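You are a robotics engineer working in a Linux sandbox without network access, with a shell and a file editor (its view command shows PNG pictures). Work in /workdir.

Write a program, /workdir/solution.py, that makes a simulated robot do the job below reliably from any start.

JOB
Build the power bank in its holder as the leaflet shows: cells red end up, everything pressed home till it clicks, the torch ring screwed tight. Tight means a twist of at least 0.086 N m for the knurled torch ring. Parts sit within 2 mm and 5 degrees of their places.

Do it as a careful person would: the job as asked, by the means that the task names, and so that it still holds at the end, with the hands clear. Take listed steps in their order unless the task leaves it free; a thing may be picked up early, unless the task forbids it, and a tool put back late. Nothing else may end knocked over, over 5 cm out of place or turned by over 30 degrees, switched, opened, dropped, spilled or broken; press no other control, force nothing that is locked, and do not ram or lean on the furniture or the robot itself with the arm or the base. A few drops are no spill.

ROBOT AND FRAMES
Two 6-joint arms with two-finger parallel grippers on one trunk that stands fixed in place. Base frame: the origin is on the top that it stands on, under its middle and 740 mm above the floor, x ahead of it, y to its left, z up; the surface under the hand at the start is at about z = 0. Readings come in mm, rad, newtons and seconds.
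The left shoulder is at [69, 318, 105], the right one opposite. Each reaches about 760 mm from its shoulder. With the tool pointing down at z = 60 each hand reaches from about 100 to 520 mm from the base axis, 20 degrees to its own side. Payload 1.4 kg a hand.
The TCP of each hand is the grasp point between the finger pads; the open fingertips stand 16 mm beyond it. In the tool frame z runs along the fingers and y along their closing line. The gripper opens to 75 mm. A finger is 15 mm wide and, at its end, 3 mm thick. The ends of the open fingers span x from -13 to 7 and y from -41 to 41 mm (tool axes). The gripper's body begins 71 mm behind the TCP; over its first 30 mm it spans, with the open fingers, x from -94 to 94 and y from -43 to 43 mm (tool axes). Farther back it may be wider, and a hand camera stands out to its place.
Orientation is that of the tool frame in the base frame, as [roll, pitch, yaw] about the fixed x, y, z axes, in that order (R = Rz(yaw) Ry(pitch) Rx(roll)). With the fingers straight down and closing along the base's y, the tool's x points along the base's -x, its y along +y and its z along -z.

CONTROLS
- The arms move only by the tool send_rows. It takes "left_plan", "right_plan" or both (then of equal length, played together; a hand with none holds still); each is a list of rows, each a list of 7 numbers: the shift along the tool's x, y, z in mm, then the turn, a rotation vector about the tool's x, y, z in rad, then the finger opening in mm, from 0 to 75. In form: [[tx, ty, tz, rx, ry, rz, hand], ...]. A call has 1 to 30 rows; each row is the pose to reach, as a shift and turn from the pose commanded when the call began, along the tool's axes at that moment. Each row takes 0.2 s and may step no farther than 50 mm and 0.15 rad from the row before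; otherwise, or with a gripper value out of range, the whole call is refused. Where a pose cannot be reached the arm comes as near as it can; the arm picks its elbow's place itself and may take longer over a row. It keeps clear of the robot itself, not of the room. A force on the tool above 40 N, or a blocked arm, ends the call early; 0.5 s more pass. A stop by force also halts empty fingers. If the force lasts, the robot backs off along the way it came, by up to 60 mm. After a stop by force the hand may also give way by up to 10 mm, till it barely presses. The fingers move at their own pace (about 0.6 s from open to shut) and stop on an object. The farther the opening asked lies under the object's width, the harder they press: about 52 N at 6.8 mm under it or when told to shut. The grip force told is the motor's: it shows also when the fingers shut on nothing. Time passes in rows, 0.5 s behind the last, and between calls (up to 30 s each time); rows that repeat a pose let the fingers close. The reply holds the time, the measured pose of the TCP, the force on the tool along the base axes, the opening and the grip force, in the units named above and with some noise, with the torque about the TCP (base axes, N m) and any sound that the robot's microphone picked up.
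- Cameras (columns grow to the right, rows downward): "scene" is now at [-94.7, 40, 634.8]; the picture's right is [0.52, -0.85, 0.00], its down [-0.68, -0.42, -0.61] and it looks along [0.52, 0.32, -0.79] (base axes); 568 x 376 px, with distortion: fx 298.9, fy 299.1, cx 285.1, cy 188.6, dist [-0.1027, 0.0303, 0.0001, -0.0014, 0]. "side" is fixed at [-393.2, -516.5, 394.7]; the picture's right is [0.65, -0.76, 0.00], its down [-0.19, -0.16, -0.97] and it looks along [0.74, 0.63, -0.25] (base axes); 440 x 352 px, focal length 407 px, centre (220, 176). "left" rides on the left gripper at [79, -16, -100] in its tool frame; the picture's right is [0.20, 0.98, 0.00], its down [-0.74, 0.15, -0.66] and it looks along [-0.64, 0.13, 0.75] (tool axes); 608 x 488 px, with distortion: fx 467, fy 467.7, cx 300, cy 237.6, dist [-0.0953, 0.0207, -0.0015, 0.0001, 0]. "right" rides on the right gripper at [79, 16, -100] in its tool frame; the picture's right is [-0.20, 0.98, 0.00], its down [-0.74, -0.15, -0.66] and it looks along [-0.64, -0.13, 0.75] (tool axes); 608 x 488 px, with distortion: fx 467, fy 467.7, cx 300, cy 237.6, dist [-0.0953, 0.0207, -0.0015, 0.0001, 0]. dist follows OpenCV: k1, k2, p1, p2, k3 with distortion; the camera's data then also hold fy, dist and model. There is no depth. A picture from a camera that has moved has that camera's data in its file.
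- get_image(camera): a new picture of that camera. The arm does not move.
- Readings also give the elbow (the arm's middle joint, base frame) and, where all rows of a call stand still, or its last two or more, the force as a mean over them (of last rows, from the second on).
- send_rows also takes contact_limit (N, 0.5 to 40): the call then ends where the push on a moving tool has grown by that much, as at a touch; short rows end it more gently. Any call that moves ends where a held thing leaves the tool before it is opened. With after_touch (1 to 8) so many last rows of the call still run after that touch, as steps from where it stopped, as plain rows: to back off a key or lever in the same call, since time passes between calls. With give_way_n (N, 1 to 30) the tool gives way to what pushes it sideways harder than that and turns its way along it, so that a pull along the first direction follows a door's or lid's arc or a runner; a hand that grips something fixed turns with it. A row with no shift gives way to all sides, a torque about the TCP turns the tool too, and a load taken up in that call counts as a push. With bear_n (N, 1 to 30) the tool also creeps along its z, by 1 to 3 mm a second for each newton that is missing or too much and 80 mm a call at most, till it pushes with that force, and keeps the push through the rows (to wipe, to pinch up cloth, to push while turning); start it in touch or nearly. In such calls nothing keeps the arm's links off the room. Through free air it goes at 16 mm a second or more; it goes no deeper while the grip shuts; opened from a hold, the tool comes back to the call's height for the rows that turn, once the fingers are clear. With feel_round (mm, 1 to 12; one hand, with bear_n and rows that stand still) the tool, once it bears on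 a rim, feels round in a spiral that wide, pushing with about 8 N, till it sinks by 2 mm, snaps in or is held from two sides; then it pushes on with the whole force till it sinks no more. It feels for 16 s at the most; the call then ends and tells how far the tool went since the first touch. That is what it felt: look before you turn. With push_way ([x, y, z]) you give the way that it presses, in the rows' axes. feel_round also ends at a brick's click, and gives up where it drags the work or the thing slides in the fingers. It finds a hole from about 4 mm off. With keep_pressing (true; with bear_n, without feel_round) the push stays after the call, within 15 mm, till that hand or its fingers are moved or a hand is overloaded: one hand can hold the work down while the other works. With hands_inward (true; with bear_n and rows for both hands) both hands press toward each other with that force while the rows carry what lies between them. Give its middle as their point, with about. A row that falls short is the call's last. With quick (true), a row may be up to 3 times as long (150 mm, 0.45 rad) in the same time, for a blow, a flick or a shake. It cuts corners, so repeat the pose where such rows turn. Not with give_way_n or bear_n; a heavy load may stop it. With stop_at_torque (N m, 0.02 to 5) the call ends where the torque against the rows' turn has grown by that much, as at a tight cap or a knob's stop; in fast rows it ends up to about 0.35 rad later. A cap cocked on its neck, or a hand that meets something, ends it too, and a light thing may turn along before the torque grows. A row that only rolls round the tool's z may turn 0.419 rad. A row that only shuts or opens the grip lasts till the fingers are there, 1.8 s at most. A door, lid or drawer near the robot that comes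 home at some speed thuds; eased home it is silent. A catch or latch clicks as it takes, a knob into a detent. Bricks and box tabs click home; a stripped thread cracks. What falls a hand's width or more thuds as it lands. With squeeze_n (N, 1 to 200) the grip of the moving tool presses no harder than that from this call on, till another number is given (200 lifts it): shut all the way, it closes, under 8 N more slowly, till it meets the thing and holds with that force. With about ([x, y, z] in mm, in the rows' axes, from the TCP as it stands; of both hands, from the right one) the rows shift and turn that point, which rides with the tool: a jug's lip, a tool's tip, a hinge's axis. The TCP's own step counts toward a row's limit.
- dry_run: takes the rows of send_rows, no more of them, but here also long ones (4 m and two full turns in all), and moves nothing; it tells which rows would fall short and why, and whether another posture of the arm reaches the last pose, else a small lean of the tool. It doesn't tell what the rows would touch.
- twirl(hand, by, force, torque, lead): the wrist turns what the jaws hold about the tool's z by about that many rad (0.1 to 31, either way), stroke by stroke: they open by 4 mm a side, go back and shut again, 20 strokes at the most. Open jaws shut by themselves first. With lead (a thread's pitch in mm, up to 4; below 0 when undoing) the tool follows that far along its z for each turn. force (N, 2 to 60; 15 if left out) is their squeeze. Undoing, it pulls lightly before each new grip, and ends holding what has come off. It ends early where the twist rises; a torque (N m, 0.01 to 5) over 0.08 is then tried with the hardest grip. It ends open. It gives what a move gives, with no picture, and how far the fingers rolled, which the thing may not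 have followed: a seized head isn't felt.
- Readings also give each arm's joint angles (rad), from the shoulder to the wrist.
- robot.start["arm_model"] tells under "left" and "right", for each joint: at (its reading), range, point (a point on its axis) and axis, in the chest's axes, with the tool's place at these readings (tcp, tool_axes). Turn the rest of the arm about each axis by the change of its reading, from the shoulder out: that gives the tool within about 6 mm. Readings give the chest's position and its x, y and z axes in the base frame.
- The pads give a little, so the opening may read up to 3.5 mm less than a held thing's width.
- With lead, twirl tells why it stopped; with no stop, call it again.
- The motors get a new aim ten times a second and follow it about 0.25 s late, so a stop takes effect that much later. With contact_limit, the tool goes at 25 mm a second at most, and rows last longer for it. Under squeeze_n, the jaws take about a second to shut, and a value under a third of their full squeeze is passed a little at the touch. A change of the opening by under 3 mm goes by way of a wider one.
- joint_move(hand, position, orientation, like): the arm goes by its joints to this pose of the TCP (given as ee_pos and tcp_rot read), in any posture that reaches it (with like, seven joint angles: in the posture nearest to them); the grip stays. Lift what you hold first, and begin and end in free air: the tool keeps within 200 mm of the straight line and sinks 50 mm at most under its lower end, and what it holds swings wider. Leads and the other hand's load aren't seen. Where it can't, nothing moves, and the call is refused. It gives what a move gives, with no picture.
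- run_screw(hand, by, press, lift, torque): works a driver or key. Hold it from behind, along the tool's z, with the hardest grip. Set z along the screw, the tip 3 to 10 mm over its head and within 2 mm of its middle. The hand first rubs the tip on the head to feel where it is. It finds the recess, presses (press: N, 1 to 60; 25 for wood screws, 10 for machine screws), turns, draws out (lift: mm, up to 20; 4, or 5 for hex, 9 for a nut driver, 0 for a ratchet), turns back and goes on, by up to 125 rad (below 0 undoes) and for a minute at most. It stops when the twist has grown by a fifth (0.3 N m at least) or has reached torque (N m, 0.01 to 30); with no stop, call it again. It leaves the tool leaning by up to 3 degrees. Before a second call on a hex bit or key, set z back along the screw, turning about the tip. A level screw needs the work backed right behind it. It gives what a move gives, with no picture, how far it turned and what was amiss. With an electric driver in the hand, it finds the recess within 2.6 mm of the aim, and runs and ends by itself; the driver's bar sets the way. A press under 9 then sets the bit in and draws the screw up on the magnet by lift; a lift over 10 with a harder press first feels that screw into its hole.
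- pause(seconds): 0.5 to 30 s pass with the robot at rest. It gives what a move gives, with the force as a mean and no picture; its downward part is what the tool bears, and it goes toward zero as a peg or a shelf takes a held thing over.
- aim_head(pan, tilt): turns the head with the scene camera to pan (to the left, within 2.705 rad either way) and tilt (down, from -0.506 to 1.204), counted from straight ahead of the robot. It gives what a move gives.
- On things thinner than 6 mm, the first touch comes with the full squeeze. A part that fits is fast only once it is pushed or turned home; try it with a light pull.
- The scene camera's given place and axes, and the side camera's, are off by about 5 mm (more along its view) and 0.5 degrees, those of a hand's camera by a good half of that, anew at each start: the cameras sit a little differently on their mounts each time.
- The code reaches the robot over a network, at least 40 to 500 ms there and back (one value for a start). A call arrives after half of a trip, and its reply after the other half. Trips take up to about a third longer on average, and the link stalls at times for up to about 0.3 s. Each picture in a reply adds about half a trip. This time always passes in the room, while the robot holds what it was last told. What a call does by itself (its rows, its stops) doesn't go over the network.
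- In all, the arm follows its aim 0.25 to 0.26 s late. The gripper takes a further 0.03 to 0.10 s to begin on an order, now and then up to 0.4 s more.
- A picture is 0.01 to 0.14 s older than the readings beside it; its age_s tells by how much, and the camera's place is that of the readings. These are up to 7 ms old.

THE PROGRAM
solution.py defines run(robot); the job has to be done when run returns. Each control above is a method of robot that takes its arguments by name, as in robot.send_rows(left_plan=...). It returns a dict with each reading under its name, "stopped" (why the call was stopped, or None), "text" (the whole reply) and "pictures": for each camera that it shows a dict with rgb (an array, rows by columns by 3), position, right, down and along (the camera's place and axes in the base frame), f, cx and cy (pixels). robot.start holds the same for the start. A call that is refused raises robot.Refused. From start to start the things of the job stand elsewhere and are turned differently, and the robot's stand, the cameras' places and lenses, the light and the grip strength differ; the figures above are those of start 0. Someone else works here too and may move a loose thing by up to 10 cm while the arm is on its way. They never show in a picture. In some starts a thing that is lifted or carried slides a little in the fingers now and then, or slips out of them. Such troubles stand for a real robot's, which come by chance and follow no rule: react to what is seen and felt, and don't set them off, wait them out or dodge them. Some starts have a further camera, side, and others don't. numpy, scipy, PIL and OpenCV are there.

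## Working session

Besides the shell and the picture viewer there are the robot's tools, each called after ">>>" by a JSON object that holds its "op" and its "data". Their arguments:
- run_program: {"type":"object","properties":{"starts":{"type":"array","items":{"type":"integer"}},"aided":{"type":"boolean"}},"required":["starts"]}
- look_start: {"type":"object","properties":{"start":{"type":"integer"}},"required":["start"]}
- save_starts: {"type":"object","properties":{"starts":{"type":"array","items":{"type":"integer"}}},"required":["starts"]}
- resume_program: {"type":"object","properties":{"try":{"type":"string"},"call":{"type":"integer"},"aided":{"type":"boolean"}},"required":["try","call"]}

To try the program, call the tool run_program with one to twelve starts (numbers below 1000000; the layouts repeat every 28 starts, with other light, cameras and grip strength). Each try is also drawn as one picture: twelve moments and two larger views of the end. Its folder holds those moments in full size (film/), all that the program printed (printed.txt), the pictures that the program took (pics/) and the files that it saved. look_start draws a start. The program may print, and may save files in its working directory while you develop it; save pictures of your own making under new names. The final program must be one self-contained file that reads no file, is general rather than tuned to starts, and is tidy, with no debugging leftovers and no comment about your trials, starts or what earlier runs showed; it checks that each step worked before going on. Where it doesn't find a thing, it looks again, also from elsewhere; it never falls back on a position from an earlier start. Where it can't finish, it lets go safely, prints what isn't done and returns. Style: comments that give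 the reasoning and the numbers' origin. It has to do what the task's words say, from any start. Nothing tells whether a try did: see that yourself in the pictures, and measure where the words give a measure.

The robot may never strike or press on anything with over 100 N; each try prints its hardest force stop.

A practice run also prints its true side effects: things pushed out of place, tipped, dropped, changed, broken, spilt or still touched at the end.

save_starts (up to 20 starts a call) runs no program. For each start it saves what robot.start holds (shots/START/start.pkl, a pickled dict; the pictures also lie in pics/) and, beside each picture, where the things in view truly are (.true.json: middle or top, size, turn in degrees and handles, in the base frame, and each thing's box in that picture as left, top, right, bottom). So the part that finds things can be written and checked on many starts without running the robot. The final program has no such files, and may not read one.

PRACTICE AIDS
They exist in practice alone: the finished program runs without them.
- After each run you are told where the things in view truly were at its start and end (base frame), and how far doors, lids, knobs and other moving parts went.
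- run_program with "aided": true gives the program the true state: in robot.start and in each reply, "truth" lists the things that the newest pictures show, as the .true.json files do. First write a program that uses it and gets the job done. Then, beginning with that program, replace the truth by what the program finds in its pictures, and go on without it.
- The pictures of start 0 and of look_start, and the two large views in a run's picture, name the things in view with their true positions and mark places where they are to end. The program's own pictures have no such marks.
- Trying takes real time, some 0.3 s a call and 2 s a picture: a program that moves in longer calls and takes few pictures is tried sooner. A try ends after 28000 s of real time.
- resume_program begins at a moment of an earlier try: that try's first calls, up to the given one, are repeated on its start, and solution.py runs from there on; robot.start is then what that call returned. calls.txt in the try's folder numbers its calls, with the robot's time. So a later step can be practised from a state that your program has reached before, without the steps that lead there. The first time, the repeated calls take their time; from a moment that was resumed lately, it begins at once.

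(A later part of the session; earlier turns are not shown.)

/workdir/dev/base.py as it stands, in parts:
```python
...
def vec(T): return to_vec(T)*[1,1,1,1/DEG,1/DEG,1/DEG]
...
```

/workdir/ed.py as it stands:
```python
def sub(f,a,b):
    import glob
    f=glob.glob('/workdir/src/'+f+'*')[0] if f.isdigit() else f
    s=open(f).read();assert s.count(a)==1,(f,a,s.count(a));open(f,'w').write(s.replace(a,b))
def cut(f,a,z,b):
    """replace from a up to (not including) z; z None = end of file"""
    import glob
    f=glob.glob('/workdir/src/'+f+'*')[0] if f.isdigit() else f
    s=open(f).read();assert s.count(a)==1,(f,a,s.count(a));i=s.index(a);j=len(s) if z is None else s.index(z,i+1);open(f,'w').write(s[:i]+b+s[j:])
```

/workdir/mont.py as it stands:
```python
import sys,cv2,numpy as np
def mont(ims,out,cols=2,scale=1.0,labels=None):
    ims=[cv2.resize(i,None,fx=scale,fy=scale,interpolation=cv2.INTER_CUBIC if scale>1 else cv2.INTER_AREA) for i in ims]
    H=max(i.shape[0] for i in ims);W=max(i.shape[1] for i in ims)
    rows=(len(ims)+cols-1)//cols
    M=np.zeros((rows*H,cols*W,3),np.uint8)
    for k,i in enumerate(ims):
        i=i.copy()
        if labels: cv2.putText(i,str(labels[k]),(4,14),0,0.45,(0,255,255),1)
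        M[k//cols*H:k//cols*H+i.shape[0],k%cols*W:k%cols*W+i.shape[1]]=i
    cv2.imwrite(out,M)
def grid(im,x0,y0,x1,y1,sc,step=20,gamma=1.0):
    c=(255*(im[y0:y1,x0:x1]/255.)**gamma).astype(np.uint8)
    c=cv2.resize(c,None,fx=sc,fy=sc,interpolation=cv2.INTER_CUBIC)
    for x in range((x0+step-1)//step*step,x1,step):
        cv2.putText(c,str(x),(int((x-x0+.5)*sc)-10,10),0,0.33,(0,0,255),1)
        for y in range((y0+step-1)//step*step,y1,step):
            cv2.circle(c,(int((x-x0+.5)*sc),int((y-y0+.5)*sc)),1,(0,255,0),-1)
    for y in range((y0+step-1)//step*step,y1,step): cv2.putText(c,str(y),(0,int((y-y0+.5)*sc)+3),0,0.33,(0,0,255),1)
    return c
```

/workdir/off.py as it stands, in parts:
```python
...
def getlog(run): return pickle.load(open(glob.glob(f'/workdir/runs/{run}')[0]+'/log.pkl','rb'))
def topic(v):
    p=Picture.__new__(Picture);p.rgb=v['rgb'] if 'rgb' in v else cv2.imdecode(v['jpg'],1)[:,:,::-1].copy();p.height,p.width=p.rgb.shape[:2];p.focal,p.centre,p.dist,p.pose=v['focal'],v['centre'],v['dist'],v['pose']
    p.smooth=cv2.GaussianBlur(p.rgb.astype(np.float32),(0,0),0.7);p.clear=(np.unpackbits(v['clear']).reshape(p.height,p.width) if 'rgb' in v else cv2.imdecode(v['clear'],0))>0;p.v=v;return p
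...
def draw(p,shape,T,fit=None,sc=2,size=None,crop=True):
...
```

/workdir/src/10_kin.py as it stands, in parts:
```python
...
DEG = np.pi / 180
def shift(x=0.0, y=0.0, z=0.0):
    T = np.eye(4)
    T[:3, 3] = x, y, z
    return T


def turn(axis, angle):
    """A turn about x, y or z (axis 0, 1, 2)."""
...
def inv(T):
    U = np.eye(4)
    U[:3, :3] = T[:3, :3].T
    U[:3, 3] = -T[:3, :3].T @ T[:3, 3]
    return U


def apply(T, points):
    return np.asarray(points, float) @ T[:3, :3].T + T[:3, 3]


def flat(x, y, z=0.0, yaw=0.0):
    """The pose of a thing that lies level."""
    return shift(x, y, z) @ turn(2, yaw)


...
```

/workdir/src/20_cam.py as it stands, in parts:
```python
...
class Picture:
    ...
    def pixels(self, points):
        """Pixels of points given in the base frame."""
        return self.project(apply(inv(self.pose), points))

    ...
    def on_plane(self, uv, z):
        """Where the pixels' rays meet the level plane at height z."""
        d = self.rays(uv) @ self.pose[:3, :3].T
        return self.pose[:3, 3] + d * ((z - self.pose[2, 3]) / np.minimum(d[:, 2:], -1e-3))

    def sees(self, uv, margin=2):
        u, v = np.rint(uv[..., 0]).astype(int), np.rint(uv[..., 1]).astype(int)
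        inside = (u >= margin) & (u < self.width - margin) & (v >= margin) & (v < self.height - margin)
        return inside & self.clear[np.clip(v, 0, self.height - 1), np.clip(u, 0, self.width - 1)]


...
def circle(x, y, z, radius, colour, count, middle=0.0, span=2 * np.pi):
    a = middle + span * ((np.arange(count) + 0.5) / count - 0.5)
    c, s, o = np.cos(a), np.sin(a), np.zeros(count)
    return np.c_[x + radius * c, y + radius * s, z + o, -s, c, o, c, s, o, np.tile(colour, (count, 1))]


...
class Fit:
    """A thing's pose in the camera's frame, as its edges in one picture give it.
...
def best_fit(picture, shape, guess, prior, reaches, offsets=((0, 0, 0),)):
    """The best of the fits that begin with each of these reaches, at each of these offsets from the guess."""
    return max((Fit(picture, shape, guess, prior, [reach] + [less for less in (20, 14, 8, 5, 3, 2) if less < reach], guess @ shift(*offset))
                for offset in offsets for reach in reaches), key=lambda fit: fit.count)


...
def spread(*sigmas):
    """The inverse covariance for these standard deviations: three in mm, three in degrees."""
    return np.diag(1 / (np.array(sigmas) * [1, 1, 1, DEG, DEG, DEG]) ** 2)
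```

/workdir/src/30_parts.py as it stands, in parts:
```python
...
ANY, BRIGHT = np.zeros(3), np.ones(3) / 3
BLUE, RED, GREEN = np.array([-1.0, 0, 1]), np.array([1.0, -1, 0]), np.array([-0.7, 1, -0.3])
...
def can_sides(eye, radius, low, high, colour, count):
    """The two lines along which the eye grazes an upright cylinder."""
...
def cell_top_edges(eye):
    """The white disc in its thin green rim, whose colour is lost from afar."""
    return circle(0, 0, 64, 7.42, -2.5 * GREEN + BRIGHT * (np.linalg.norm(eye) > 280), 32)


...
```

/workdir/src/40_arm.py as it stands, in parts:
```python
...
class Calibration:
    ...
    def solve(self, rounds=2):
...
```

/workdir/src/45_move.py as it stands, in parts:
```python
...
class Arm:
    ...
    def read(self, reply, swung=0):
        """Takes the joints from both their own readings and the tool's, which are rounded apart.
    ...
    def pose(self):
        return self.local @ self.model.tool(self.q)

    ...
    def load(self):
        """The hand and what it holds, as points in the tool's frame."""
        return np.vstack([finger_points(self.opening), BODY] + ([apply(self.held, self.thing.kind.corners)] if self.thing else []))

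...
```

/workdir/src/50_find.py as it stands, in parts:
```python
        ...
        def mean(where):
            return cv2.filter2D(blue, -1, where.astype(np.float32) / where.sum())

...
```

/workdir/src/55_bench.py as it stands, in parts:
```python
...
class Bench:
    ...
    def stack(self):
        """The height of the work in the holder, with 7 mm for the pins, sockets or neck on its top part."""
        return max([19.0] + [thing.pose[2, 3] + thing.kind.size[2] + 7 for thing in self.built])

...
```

View /workdir/v/a.png

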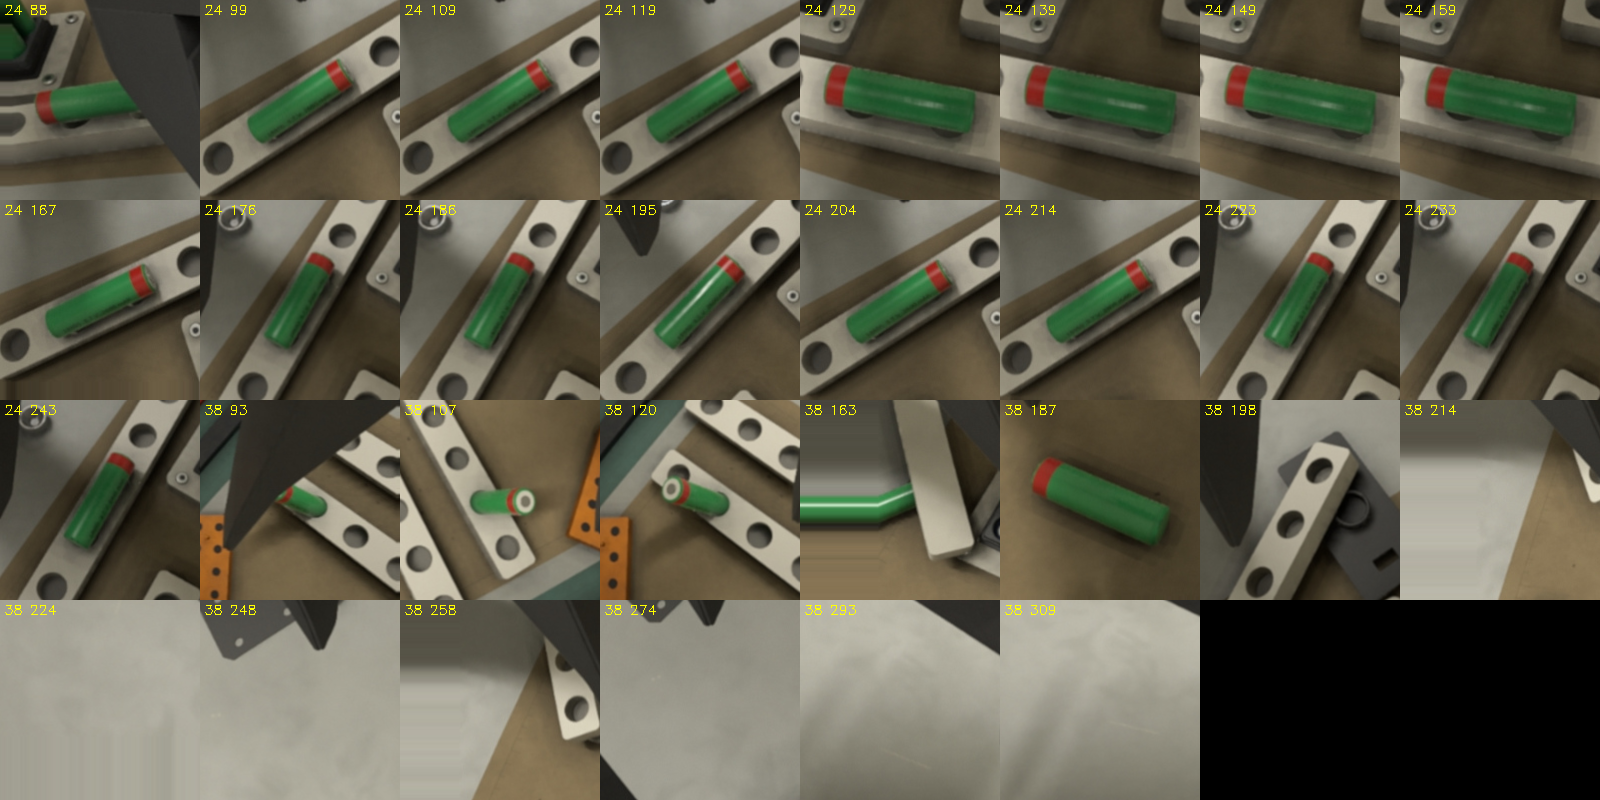

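```bash
cd /workdir && cat > t38.py <<'E'
from off import *
D=[d for d in pickle.load(open('v/stray.pkl','rb')) if d[3]['centre'][2]>0]
U=[]
for d in D:
    if not any(e[0]==d[0] and e[3]['centre']==d[3]['centre'] and abs(e[2]['q']-d[2]['q']).max()<0.05 for e in U): U.append(d)
RAD=8.8
def stray_edges(eye):
    toward = np.arctan2(eye[1], eye[0])
    edges=can_sides(eye, RAD, 2, 52, 3 * GREEN, 16) + can_sides(eye, RAD, 56, 61, 2 * RED, 4)
    edges+=[circle(0, 0, z, 8.83, ANY, 10, toward, 2.4) for z in (0, 54.57, 62.22)]
    return np.vstack(edges+[cell_top_edges(eye)[::2]]*int(eye[2]-64>0.5*np.hypot(*eye[:2])))
def stray_guesses(picture):
    log = np.log(picture.smooth + 12)
    green, red = (np.uint8((log @ colour > least) & picture.clear) for colour, least in ((GREEN, 0.3), (RED, 0.5)))
    _, bodies, body_stats, body_at = cv2.connectedComponentsWithStats(cv2.morphologyEx(green, cv2.MORPH_CLOSE, np.ones((5, 5))) & ~red)
    count, bands, band_stats, band_at = cv2.connectedComponentsWithStats(cv2.dilate(red, np.ones((7, 7))))
    for band, body in np.unique(np.c_[bands[bands * bodies > 0], bodies[bands * bodies > 0]], axis=0):
        if body_stats[body, 4] > 150:
            eye, guesses = picture.pose[:3, 3], []
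            ray = picture.on_plane(band_at[band], 0)[0] - eye
            ray /= np.linalg.norm(ray)
            for z in (9, 22, 35):
                middle = picture.on_plane(body_at[body], z)[0]
                nearest = eye + ray * ((middle - eye) @ ray) - middle
                for side in (-1, 1) if np.linalg.norm(nearest) < 40 else ():
                    axis = nearest + side * ray * np.sqrt(max(30 ** 2 - nearest @ nearest, 9))
                    guesses.append(flat(*middle, np.arctan2(axis[1], axis[0])) @ turn(1, np.arctan2(np.hypot(*axis[:2]), axis[2])) @ shift(z=-28))
            if guesses:
                yield guesses
if __name__=='__main__':
  ims=[];lab=[]
  for run,i,v,t in U:
    p=topic(v);t0=time.time();res=[]
    for g in stray_guesses(p):
        f=max((Fit(p,stray_edges,inv(p.pose)@T,spread(10,10,10,15,15,1),(8,5,3,2)) for T in g),key=lambda f:f.count)
        T=p.pose@f.pose;res.append((np.linalg.norm(apply(T,(0,0,32.5))-t['centre']),f,T))
    if not res: print(run[-2:],i,'none');continue
    d,f,T=min(res,key=lambda r:r[0]);whole=f.count/len(stray_edges(inv(f.pose)[:3,3]))
    print(run[-2:],i,len(res),round(np.linalg.norm(f.pose[:3,3])),round(f.share,2),round(whole,2),(apply(T,(0,0,32.5))-t['centre']).round(1),round(np.arccos(T[2,2])/DEG-t['tilt']),round(np.arctan2(T[1,2],T[0,2])/DEG),round(time.time()-t0,2))
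    ims.append(draw(p,stray_edges,f.pose,f,size=200));lab.append(f"{run[-2:]} {i}")
  mont(ims[:40],'v/a.png',8,1,lab[:40])
E
python3 t38.py
```

```text
24 88 3 265 0.6 0.56 [-0.   8.  -0.1] 15 77 0.16
24 92 2 218 0.82 0.59 [ 0.4 -0.4  1.1] -12 99 0.1
24 93 1 298 0.97 0.87 [1.9 1.  8.1] -8 93 0.05
24 94 4 299 0.89 0.89 [ 1.3 -0.7  5. ] -7 93 0.2
24 95 1 296 0.94 0.94 [2.8 1.5 7.2] -9 92 0.05
24 96 1 333 0.84 0.74 [1.1 7.  7.9] -6 94 0.06
24 97 6 209 0.74 0.74 [-0.9  0.4  2.9] -3 97 0.28
24 98 2 312 0.92 0.66 [ 1.1 -0.1  0.2] 1 95 0.1
24 99 2 302 0.99 0.99 [2.9 4.2 9.2] -7 94 0.12
24 100 3 295 0.96 0.96 [ 1.6 -0.7  5.2] -2 94 0.15
24 126 6 371 0.79 0.79 [ 0.6 -0.2 -1. ] 0 95 0.29
24 127 2 387 0.88 0.76 [0.9 0.1 1.1] -3 94 0.1
24 163 1 350 0.79 0.79 [-1.   3.8 -7. ] -28 94 0.05
24 164 7 209 0.71 0.71 [0.1 0.6 2.7] -5 97 0.34
24 167 1 311 1.0 1.0 [2.5 5.3 8.8] -5 94 0.05
38 80 4 152 0.44 0.44 [ -2.7 -26.5  12.1] 149 81 0.21
38 81 5 212 0.47 0.47 [ -3.3 -30.   -9.3] -10 -114 0.25
38 93 1 476 0.71 0.53 [ -2.1  -9.  -29.4] -3 -46 0.05
38 94 1 432 0.64 0.64 [-0.7 -5.4 -9.7] -6 -34 0.06
38 97 1 475 0.48 0.48 [ -0.6  -0.3 -39.3] -3 -55 0.06
38 98 2 226 0.52 0.52 [-3.4  1.6 -7.6] -1 -36 0.13
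38 99 1 398 0.57 0.57 [ -0.5  -6.5 -21.5] -4 -49 0.06
38 101 2 354 0.5 0.5 [ -0.7   1.7 -44.6] 118 -50 0.11
38 107 1 391 0.52 0.52 [ -0.5   1.9 -16.5] 0 -46 0.05
38 122 2 215 0.3 0.3 [ 3.2 -1.2 12.2] 14 -130 0.1
38 123 3 189 0.28 0.28 [ 4.9 -2.6 13.6] 18 -123 0.15
38 157 2 314 0.63 0.31 [-8.1 -9.7 -3.2] 23 -127 0.07
38 159 3 340 0.56 0.56 [-4.5 -9.   7.3] -61 -94 0.15
38 160 2 304 0.61 0.61 [-5.8 -5.6  6.5] 24 -129 0.1
38 161 2 357 0.57 0.45 [-8.  -5.5 11.5] -81 143 0.11
38 162 2 307 0.64 0.33 [-7.4 -9.8 -2.4] 23 -129 0.11
38 163 1 371 0.63 0.39 [102.3 105.2  -2.4] 49 109 0.06
38 164 2 296 0.6 0.6 [-4.9 -6.   8. ] 24 -131 0.09
38 175 3 366 0.69 0.69 [ 1.8 -8.7 14.5] 41 -153 0.15
38 176 1 310 0.67 0.67 [ -3.2 -12.5  15.6] 63 -175 0.05
38 181 1 328 0.61 0.61 [-7.2 -8.1  0.5] 22 -125 0.05
38 183 4 251 0.45 0.45 [-3.4 -3.9 -0.7] -33 -126 0.2
38 184 3 175 0.38 0.38 [-1.9 -1.2  2.8] -9 -125 0.12
38 187 1 208 0.91 0.91 [-4.9 -0.3  9.7] 0 48 0.05
38 188 1 370 0.93 0.93 [0.7 2.2 3.9] 1 48 0.05
38 189 1 204 0.83 0.83 [-4.7 -1.4 10. ] -2 48 0.05
38 190 3 202 0.79 0.79 [-4.8 -5.2 12. ] -4 47 0.15
38 191 1 134 0.63 0.63 [0.6 0.6 8.2] -5 47 0.06
t3 101 1 354 0.88 0.78 [20.8  3.7  1.3] 1 110 0.05
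t3 105 1 323 0.91 0.7 [20.4  2.5  0.7] 1 110 0.05
```

View /workdir/v/a.png

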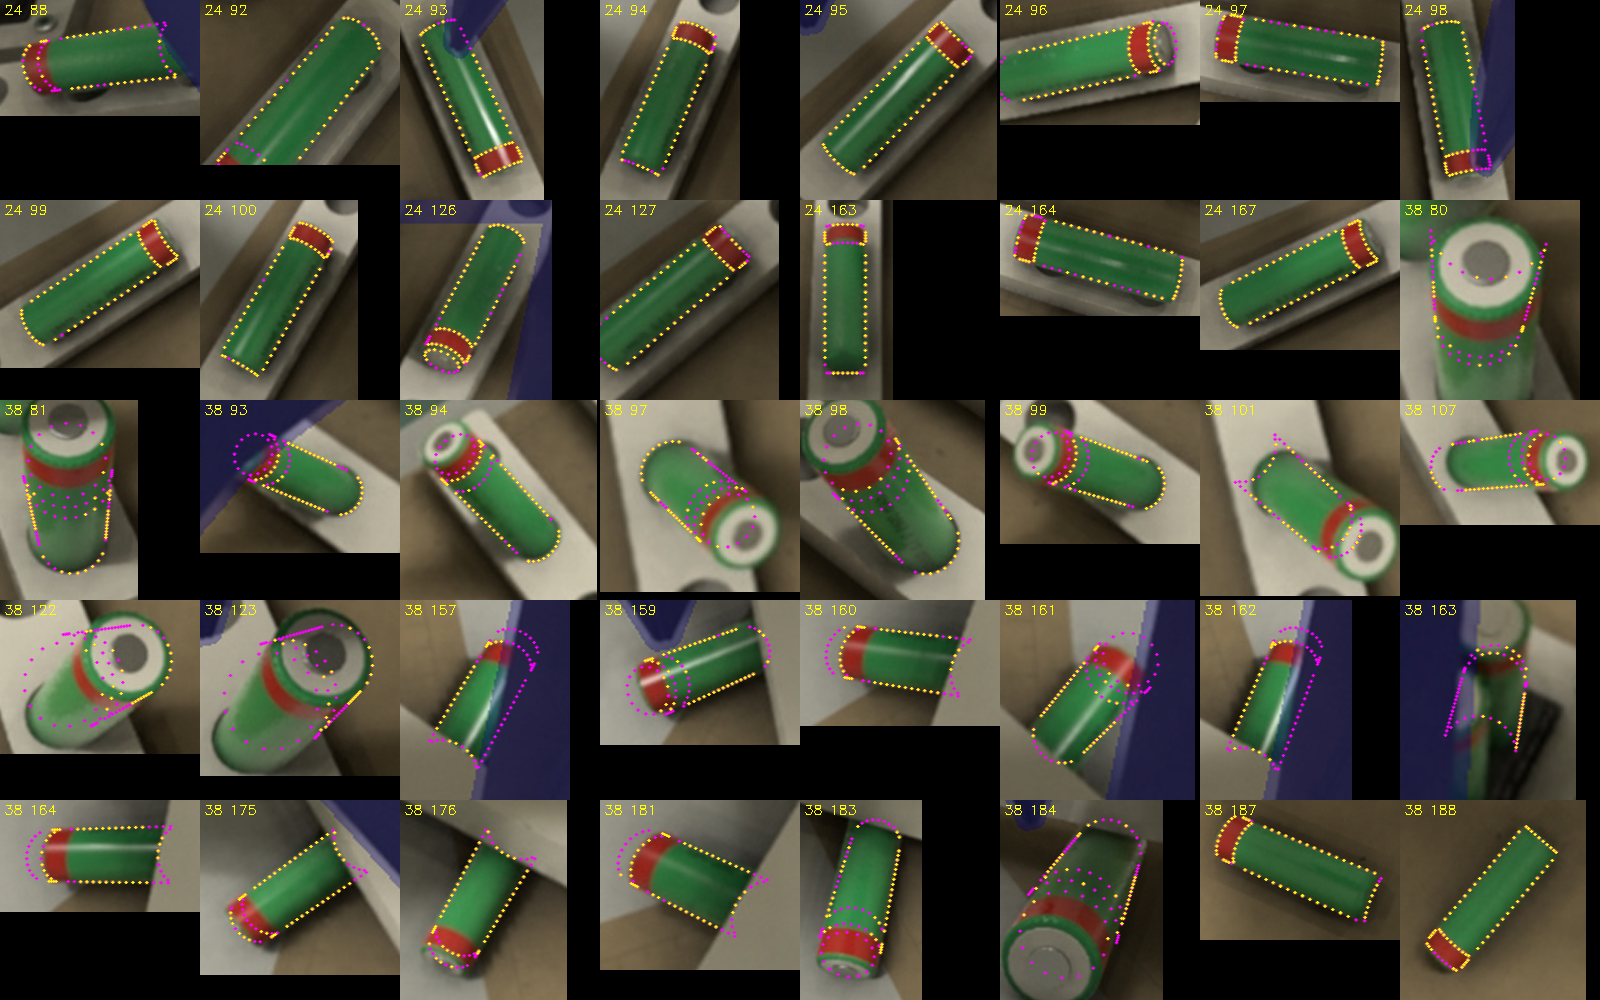

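```bash
cd /workdir && python3 - <<'E'
from ed import *
s=open('src/50_find.py').read()
s+='''

# A cell as one picture shows it, however it lies: the eye, the ray to the middle of the red band,
# the way across that ray in which the red end points, and whether the picture holds all of it.
Streak = collections.namedtuple("Streak", "eye ray way whole")


def streaks(picture):
    """The patches of green with red at one end that are as wide as a cell."""
    log, eye = np.log(picture.smooth + 12), picture.pose[:3, 3]
    green, red = (log @ GREEN > 0.25) & picture.clear, (log @ RED > 0.6) & (log @ (RED + BLUE) > -0.35) & picture.clear
    both = cv2.morphologyEx(np.uint8(green | red), cv2.MORPH_CLOSE, np.ones((7, 7)))  # closing bridges the glint
    for outline in cv2.findContours(both, cv2.RETR_EXTERNAL, cv2.CHAIN_APPROX_SIMPLE)[0]:
        if cv2.contourArea(outline) < 200:
            continue
        patch = cv2.fillConvexPoly(np.zeros_like(both), cv2.convexHull(outline), 1) > 0
        if not 0.04 < red[patch].mean() < 0.3 or green[patch].mean() < 0.35:
            continue
        rays = picture.rays(np.argwhere(patch)[:, ::-1]) @ picture.pose[:3, :3].T
        rays /= np.linalg.norm(rays, axis=1, keepdims=True)
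        ray, middle = rays[red[patch]].mean(0), rays.mean(0)
        way, across = np.linalg.svd(rays - middle, full_matrices=False)[2][:2]
        ray -= across * ((ray - middle) @ across)
        if 13 < np.ptp(rays @ across) * (eye[2] - 25) / abs(middle[2]) < 26:
            rim = np.argwhere(cv2.dilate(np.uint8(patch), np.ones((5, 5))))[:, ::-1]
            yield Streak(eye, ray / np.linalg.norm(ray), way * np.sign((ray - middle) @ way), picture.sees(rim, 1).all())


def cell_pose(views):
    """A cell's pose from its streaks in several pictures. Each puts its axis in a plane through the eye.
    As far as they leave it open, it lies flat on the table."""
    axis = np.linalg.svd([np.cross(view.ray, view.way) for view in views] + [(0, 0, 0.04)])[2][2]
    axis *= np.sign(sum(view.way for view in views) @ axis)
    A, b = np.diag([0, 0, 1e-3]), np.array([0, 0, 9e-3])
    for view in views:
        # The band's near side lies on average 7 mm off the axis, so its ray meets the axis farther on.
        slant, across = view.ray @ axis, np.eye(3) - np.outer(view.ray, view.ray)
        A, b = A + across, b + across @ (view.eye - axis * (58.4 + 7 * slant / np.sqrt(max(1 - slant ** 2, 0.05))))
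    return flat(*np.linalg.solve(A, b), np.arctan2(axis[1], axis[0])) @ turn(1, np.arccos(axis[2]))
'''
open('src/50_find.py','w').write(s)
E
cat > t39.py <<'E'
from t38 import *
G=collections.defaultdict(list)
for run,i,v,t in U:
    p=topic(v);S=list(streaks(p));c=np.array(t['centre'])
    S=[s for s in S if np.linalg.norm(np.cross(c-s.eye,s.ray))<45]
    print(run[-2:],i,round(np.linalg.norm(c-p.pose[:3,3])),[s.whole for s in S],end=' | ')
    if S and S[0].whole: G[(run,t['centre'][0],t['tilt'])].append((i,S[0],c))
print()
for k,g in G.items():
    T=cell_pose([s for _,s,_ in g]);print(k,len(g),apply(T,(0,0,32.5))-g[0][2],np.arccos(T[2,2])/DEG,np.arctan2(T[1,2],T[0,2])/DEG)
    print('   per view deg',[(i,round(np.cross(s.ray,s.way)@T[:3,2]/DEG,1)) for i,s,_ in g])
    E=[]
    for tri in itertools.combinations(g,3):
        sv=np.linalg.svd([np.cross(s.ray,s.way) for _,s,_ in tri])[1]
        T=cell_pose([s for _,s,_ in tri]);E.append(np.r_[apply(T,(0,0,32.5))-g[0][2],np.arccos(T[2,2])/DEG-k[2],sv[1]])
    if E: E=np.array(E);print(np.percentile(E[E[:,4]>0.15],[0,10,50,90,100],axis=0))
E
python3 t39.py 2>&1 | sed 's/np.True_/T/g; s/np.False_/F/g; s/np.float64//g'
```

```text
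24 88 284 [F] | 24 92 203 [] | 24 93 299 [F] | 24 94 309 [T] | 24 95 298 [T] | 24 96 324 [F] | 24 97 212 [T] | 24 98 304 [F] | 24 99 300 [T] | 24 100 305 [T] | 24 126 351 [F] | 24 127 383 [F] | 24 163 344 [T] | 24 164 209 [T] | 24 167 307 [T] | 38 80 206 [] | 38 81 188 [] | 38 93 417 [] | 38 94 396 [T] | 38 97 405 [] | 38 98 188 [T] | 38 99 348 [T] | 38 101 336 [] | 38 107 347 [T] | 38 122 195 [] | 38 123 170 [] | 38 157 329 [F] | 38 159 318 [F] | 38 160 331 [T] | 38 161 334 [F] | 38 162 322 [F] | 38 163 404 [] | 38 164 324 [T] | 38 175 405 [T] | 38 176 353 [T] | 38 181 348 [T] | 38 183 225 [T] | 38 184 146 [T] | 38 187 227 [T] | 38 188 375 [T] | 38 189 223 [T] | 38 190 225 [T] | 38 191 152 [T] | t3 101 326 [F] | t3 105 293 [F] | 
('030_start24', 249.0, 90) 8 [0.27 1.3  0.1 ] 89.731487875579 94.72178641217178
   per view deg [(94, (-0.3)), (95, (-0.2)), (97, (0.1)), (99, (0.3)), (100, (-0.0)), (163, (-0.3)), (164, (0.0)), (167, (0.4))]
[[-0.5   0.48 -1.18 -3.22  0.15]
 [-0.15  0.92 -0.82 -1.73  0.17]
 [ 0.19  1.3  -0.08 -0.34  0.48]
 [ 0.59  1.58  0.89  0.18  0.51]
 [ 0.74  1.91  1.99  0.51  0.52]]
('030_start38', 326.0, 20) 4 [-0.8   0.02 -1.21] 21.96233386476564 -54.03472774129753
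   per view deg [(94, (0.1)), (98, (0.0)), (99, (-0.2)), (107, (0.1))]
[[-1.15 -0.94 -2.38  1.93  0.44]
 [-1.08 -0.64 -2.14  1.93  0.53]
 [-0.68  0.1  -1.46  1.95  0.84]
 [-0.23  1.4   1.2   2.2   0.94]
 [-0.14  1.95  2.29  2.3   0.95]]
('030_start38', 222.0, 90) 7 [-1.11  0.84 -0.15] 89.2491968074084 -127.02252111604032
   per view deg [(160, (0.3)), (164, (0.3)), (175, (0.9)), (176, (-1.3)), (181, (-0.1)), (183, (-0.2)), (184, (-0.2))]
[[-2.53 -0.17 -3.42 -5.67  0.16]
 [-1.93  0.3  -2.33 -4.97  0.19]
 [-1.19  0.7  -0.19 -0.22  0.28]
 [-0.59  1.31  1.06  1.14  0.43]
 [-0.35  1.7   1.99  2.23  0.47]]
('030_start38', 429.0, 90) 5 [ 0.99  1.89 -0.01] 89.98445892659723 47.67565216431959
   per view deg [(187, (-0.1)), (188, (0.1)), (189, (-0.0)), (190, (0.0)), (191, (-0.0))]
[[-0.22  0.91 -1.23 -0.2   0.25]
 [-0.14  1.05 -0.99 -0.15  0.26]
 [ 1.16  1.94  0.   -0.    0.3 ]
 [ 1.44  2.28  1.64  0.22  0.35]
 [ 1.52  2.3   1.76  0.29  0.36]]
```

```bash
cd /workdir && cat > t40.py <<'E'
from t38 import *
ims=[];lab=[]
for run,i,v,t in U:
    if (run[-2:],i) not in [('38',k) for k in (80,81,97,101,122,123,98)]+[('24',92)]: continue
    p=topic(v);u=tuple(map(float,p.pixels(np.array([t['centre']]))[0]));lg=np.log(p.smooth+12)
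    g=lg[...,1]-lg[...,::2].max(2);r=np.minimum(lg@RED,3*(lg@(RED+BLUE)+0.5))
    m=np.stack([np.zeros_like(g),(g>0.12)*90+(g>0.2)*80+(g>0.35)*85,(r>0.4)*120+(r>0.6)*130],-1).astype(np.uint8)
    ims.append(np.vstack([cv2.getRectSubPix(x,(200,200),u) for x in (p.rgb[:,:,::-1].copy(),m)]));lab.append(str(i))
mont(ims,'v/a.png',8,1,lab)
E
python3 t40.py
```

```text
(no output)
```

View /workdir/v/a.png

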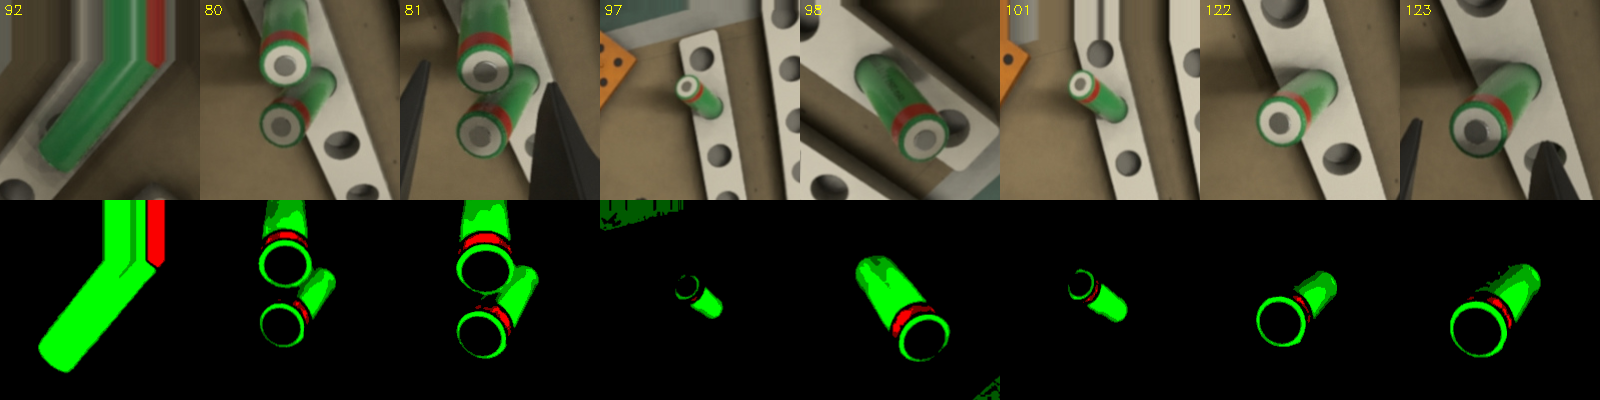

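```bash
cd /workdir && python3 - <<'E'
from ed import *
sub('50','''    green, red = (log @ GREEN > 0.25) & picture.clear, (log @ RED > 0.6) & (log @ (RED + BLUE) > -0.35) & picture.clear
''','''    green = (log[..., 1] - log[..., ::2].max(2) > 0.2) & picture.clear
    red = (log @ RED > 0.4) & (log[..., 1] - log[..., 2] < 0.4) & picture.clear  # and not orange
''')
sub('50','0.04 < red[patch].mean() < 0.3 or green[patch].mean() < 0.35','0.015 < red[patch].mean() < 0.3 or green[patch].mean() < 0.3')
E
python3 t39.py 2>&1 | sed 's/np.True_/T/g; s/np.False_/F/g; s/np.float64//g' | head -15
cat > t41.py <<'E'
from off import *
for run in sorted(glob.glob('runs/0[23]*')):
    try: L,V=getlog(run[5:])
    except: continue
    tr={l[0]:l[3].get('truth',[]) for l in L if l[1]=='get_image'}
    for i,v in enumerate(V):
        if v['tag']=='reflector' and v['width']>60 and V[i-1]['tag']=='fix' and V[i-1]['n']==v['n']:
            p=topic(v);g=V[i-1]['fit']@shift(z=98);o=[]
            for pr in (spread(3,3,.1,.1,.1,1),spread(2,2,3,3,3,2)):
                f=best_fit(p,lambda eye:circle(0,0,10,9.75,3*BRIGHT,32),g,pr,(5,14));o.append((round(f.share,2),vec(inv(g)@f.pose)[:5]))
            print(run[5:],i,*o[0],*o[1],[(t['centre'],t['tilt']) for t in tr[v['n']] if 'refl' in t['name']])
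E
python3 t41.py
```

```text
24 88 284 [F] | 24 92 203 [] | 24 93 299 [F] | 24 94 309 [T] | 24 95 298 [T] | 24 96 324 [F] | 24 97 212 [T] | 24 98 304 [F] | 24 99 300 [T] | 24 100 305 [T] | 24 126 351 [F] | 24 127 383 [F] | 24 163 344 [T] | 24 164 209 [T] | 24 167 307 [T] | 38 80 206 [] | 38 81 188 [] | 38 93 417 [F] | 38 94 396 [T] | 38 97 405 [T] | 38 98 188 [T] | 38 99 348 [T] | 38 101 336 [T] | 38 107 347 [T] | 38 122 195 [T] | 38 123 170 [T] | 38 157 329 [F] | 38 159 318 [F] | 38 160 331 [T] | 38 161 334 [F] | 38 162 322 [] | 38 163 404 [] | 38 164 324 [T] | 38 175 405 [T] | 38 176 353 [T] | 38 181 348 [T] | 38 183 225 [T] | 38 184 146 [T] | 38 187 227 [T] | 38 188 375 [T] | 38 189 223 [T] | 38 190 225 [T] | 38 191 152 [T] | t3 101 326 [F] | t3 105 293 [F] | 
('030_start24', 249.0, 90) 8 [ 0.23  1.29 -0.03] 89.93812405483118 94.67908444803074
   per view deg [(94, (-0.3)), (95, (-0.1)), (97, (0.0)), (99, (0.1)), (100, (0.0)), (163, (-0.1)), (164, (-0.0)), (167, (0.3))]
[[-0.52  0.45 -1.32 -1.27  0.15]
 [-0.15  0.88 -0.94 -0.54  0.17]
 [ 0.17  1.28 -0.15 -0.08  0.48]
 [ 0.6   1.49  0.88  0.22  0.51]
 [ 0.73  1.71  1.85  0.38  0.52]]
('030_start38', 326.0, 20) 8 [-1.33  0.46  0.39] 22.19530627561141 -52.927984247480715
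   per view deg [(94, (-0.7)), (97, (1.8)), (98, (-0.5)), (99, (-0.7)), (101, (0.0)), (107, (-0.1)), (122, (0.4)), (123, (0.7))]
[[ -2.67 -16.36  -3.92  -1.64   0.33]
 [ -1.94  -1.17  -1.39   1.04   0.54]
 [ -1.04   0.26   0.53   2.31   0.93]
 [ -0.08   1.14   2.56   3.91   1.09]
 [ 11.08   1.63  50.51 137.39   1.19]]
025_start0 62 0.81 [-0.21  0.25  0.04  0.02 -0.03] 1.0 [-1.37 -0.77  2.52  0.51 -1.53] [([315.0, 330.0, 103.0], 0)]
025_start0 64 0.84 [-0.49  0.11  0.04  0.02 -0.02] 1.0 [-1.7  -0.92  2.62  0.83 -1.43] [([315.0, 330.0, 103.0], 0)]
025_start3 102 1.0 [-0.14 -0.25  0.03 -0.03 -0.  ] 1.0 [-0.3   0.92  1.53 -0.38  0.19] [([315.0, 330.0, 103.0], 0)]
025_start3 104 1.0 [-0.18  0.07  0.04 -0.04 -0.  ] 1.0 [-0.35  1.43  1.8  -0.67  0.05] [([315.0, 329.0, 103.0], 0)]
026_start0 76 0.34 [ 0.47  0.08  0.01 -0.   -0.  ] 0.5 [-0.6   0.07  3.06  0.87 -3.87] [([315.0, 330.0, 108.0], 31)]
026_start3 57 1.0 [ 0.18 -1.12  0.04 -0.04 -0.01] 1.0 [-0.06  0.73  2.37 -0.54 -0.2 ] [([315.0, 331.0, 103.0], 0)]
028_start3 176 1.0 [-0.29 -0.64  0.04 -0.03 -0.  ] 1.0 [-0.44  0.32  1.65  0.21  0.11] [([315.0, 329.0, 103.0], 0)]
028_start33 186 0.75 [0.85 0.12 0.01 0.01 0.  ] 0.91 [-0.65 -1.18  3.02  0.17 -0.25] [([315.0, 430.0, 103.0], 0)]
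029_start29 75 1.0 [ 0.33 -0.61  0.05  0.03 -0.03] 1.0 [-0.36 -1.33  2.14  0.73 -0.33] [([315.0, -70.0, 103.0], 0)]
030_start35 210 1.0 [-0.22 -0.99  0.03 -0.02  0.01] 1.0 [-0.01 -0.26  1.27  0.47 -0.1 ] [([315.0, 330.0, 103.0], 0)]
030_start35 212 0.97 [-0.37 -0.59  0.03 -0.01  0.01] 1.0 [-0.15  0.3   1.55  0.6   0.06] [([315.0, 329.0, 103.0], 0)]
```

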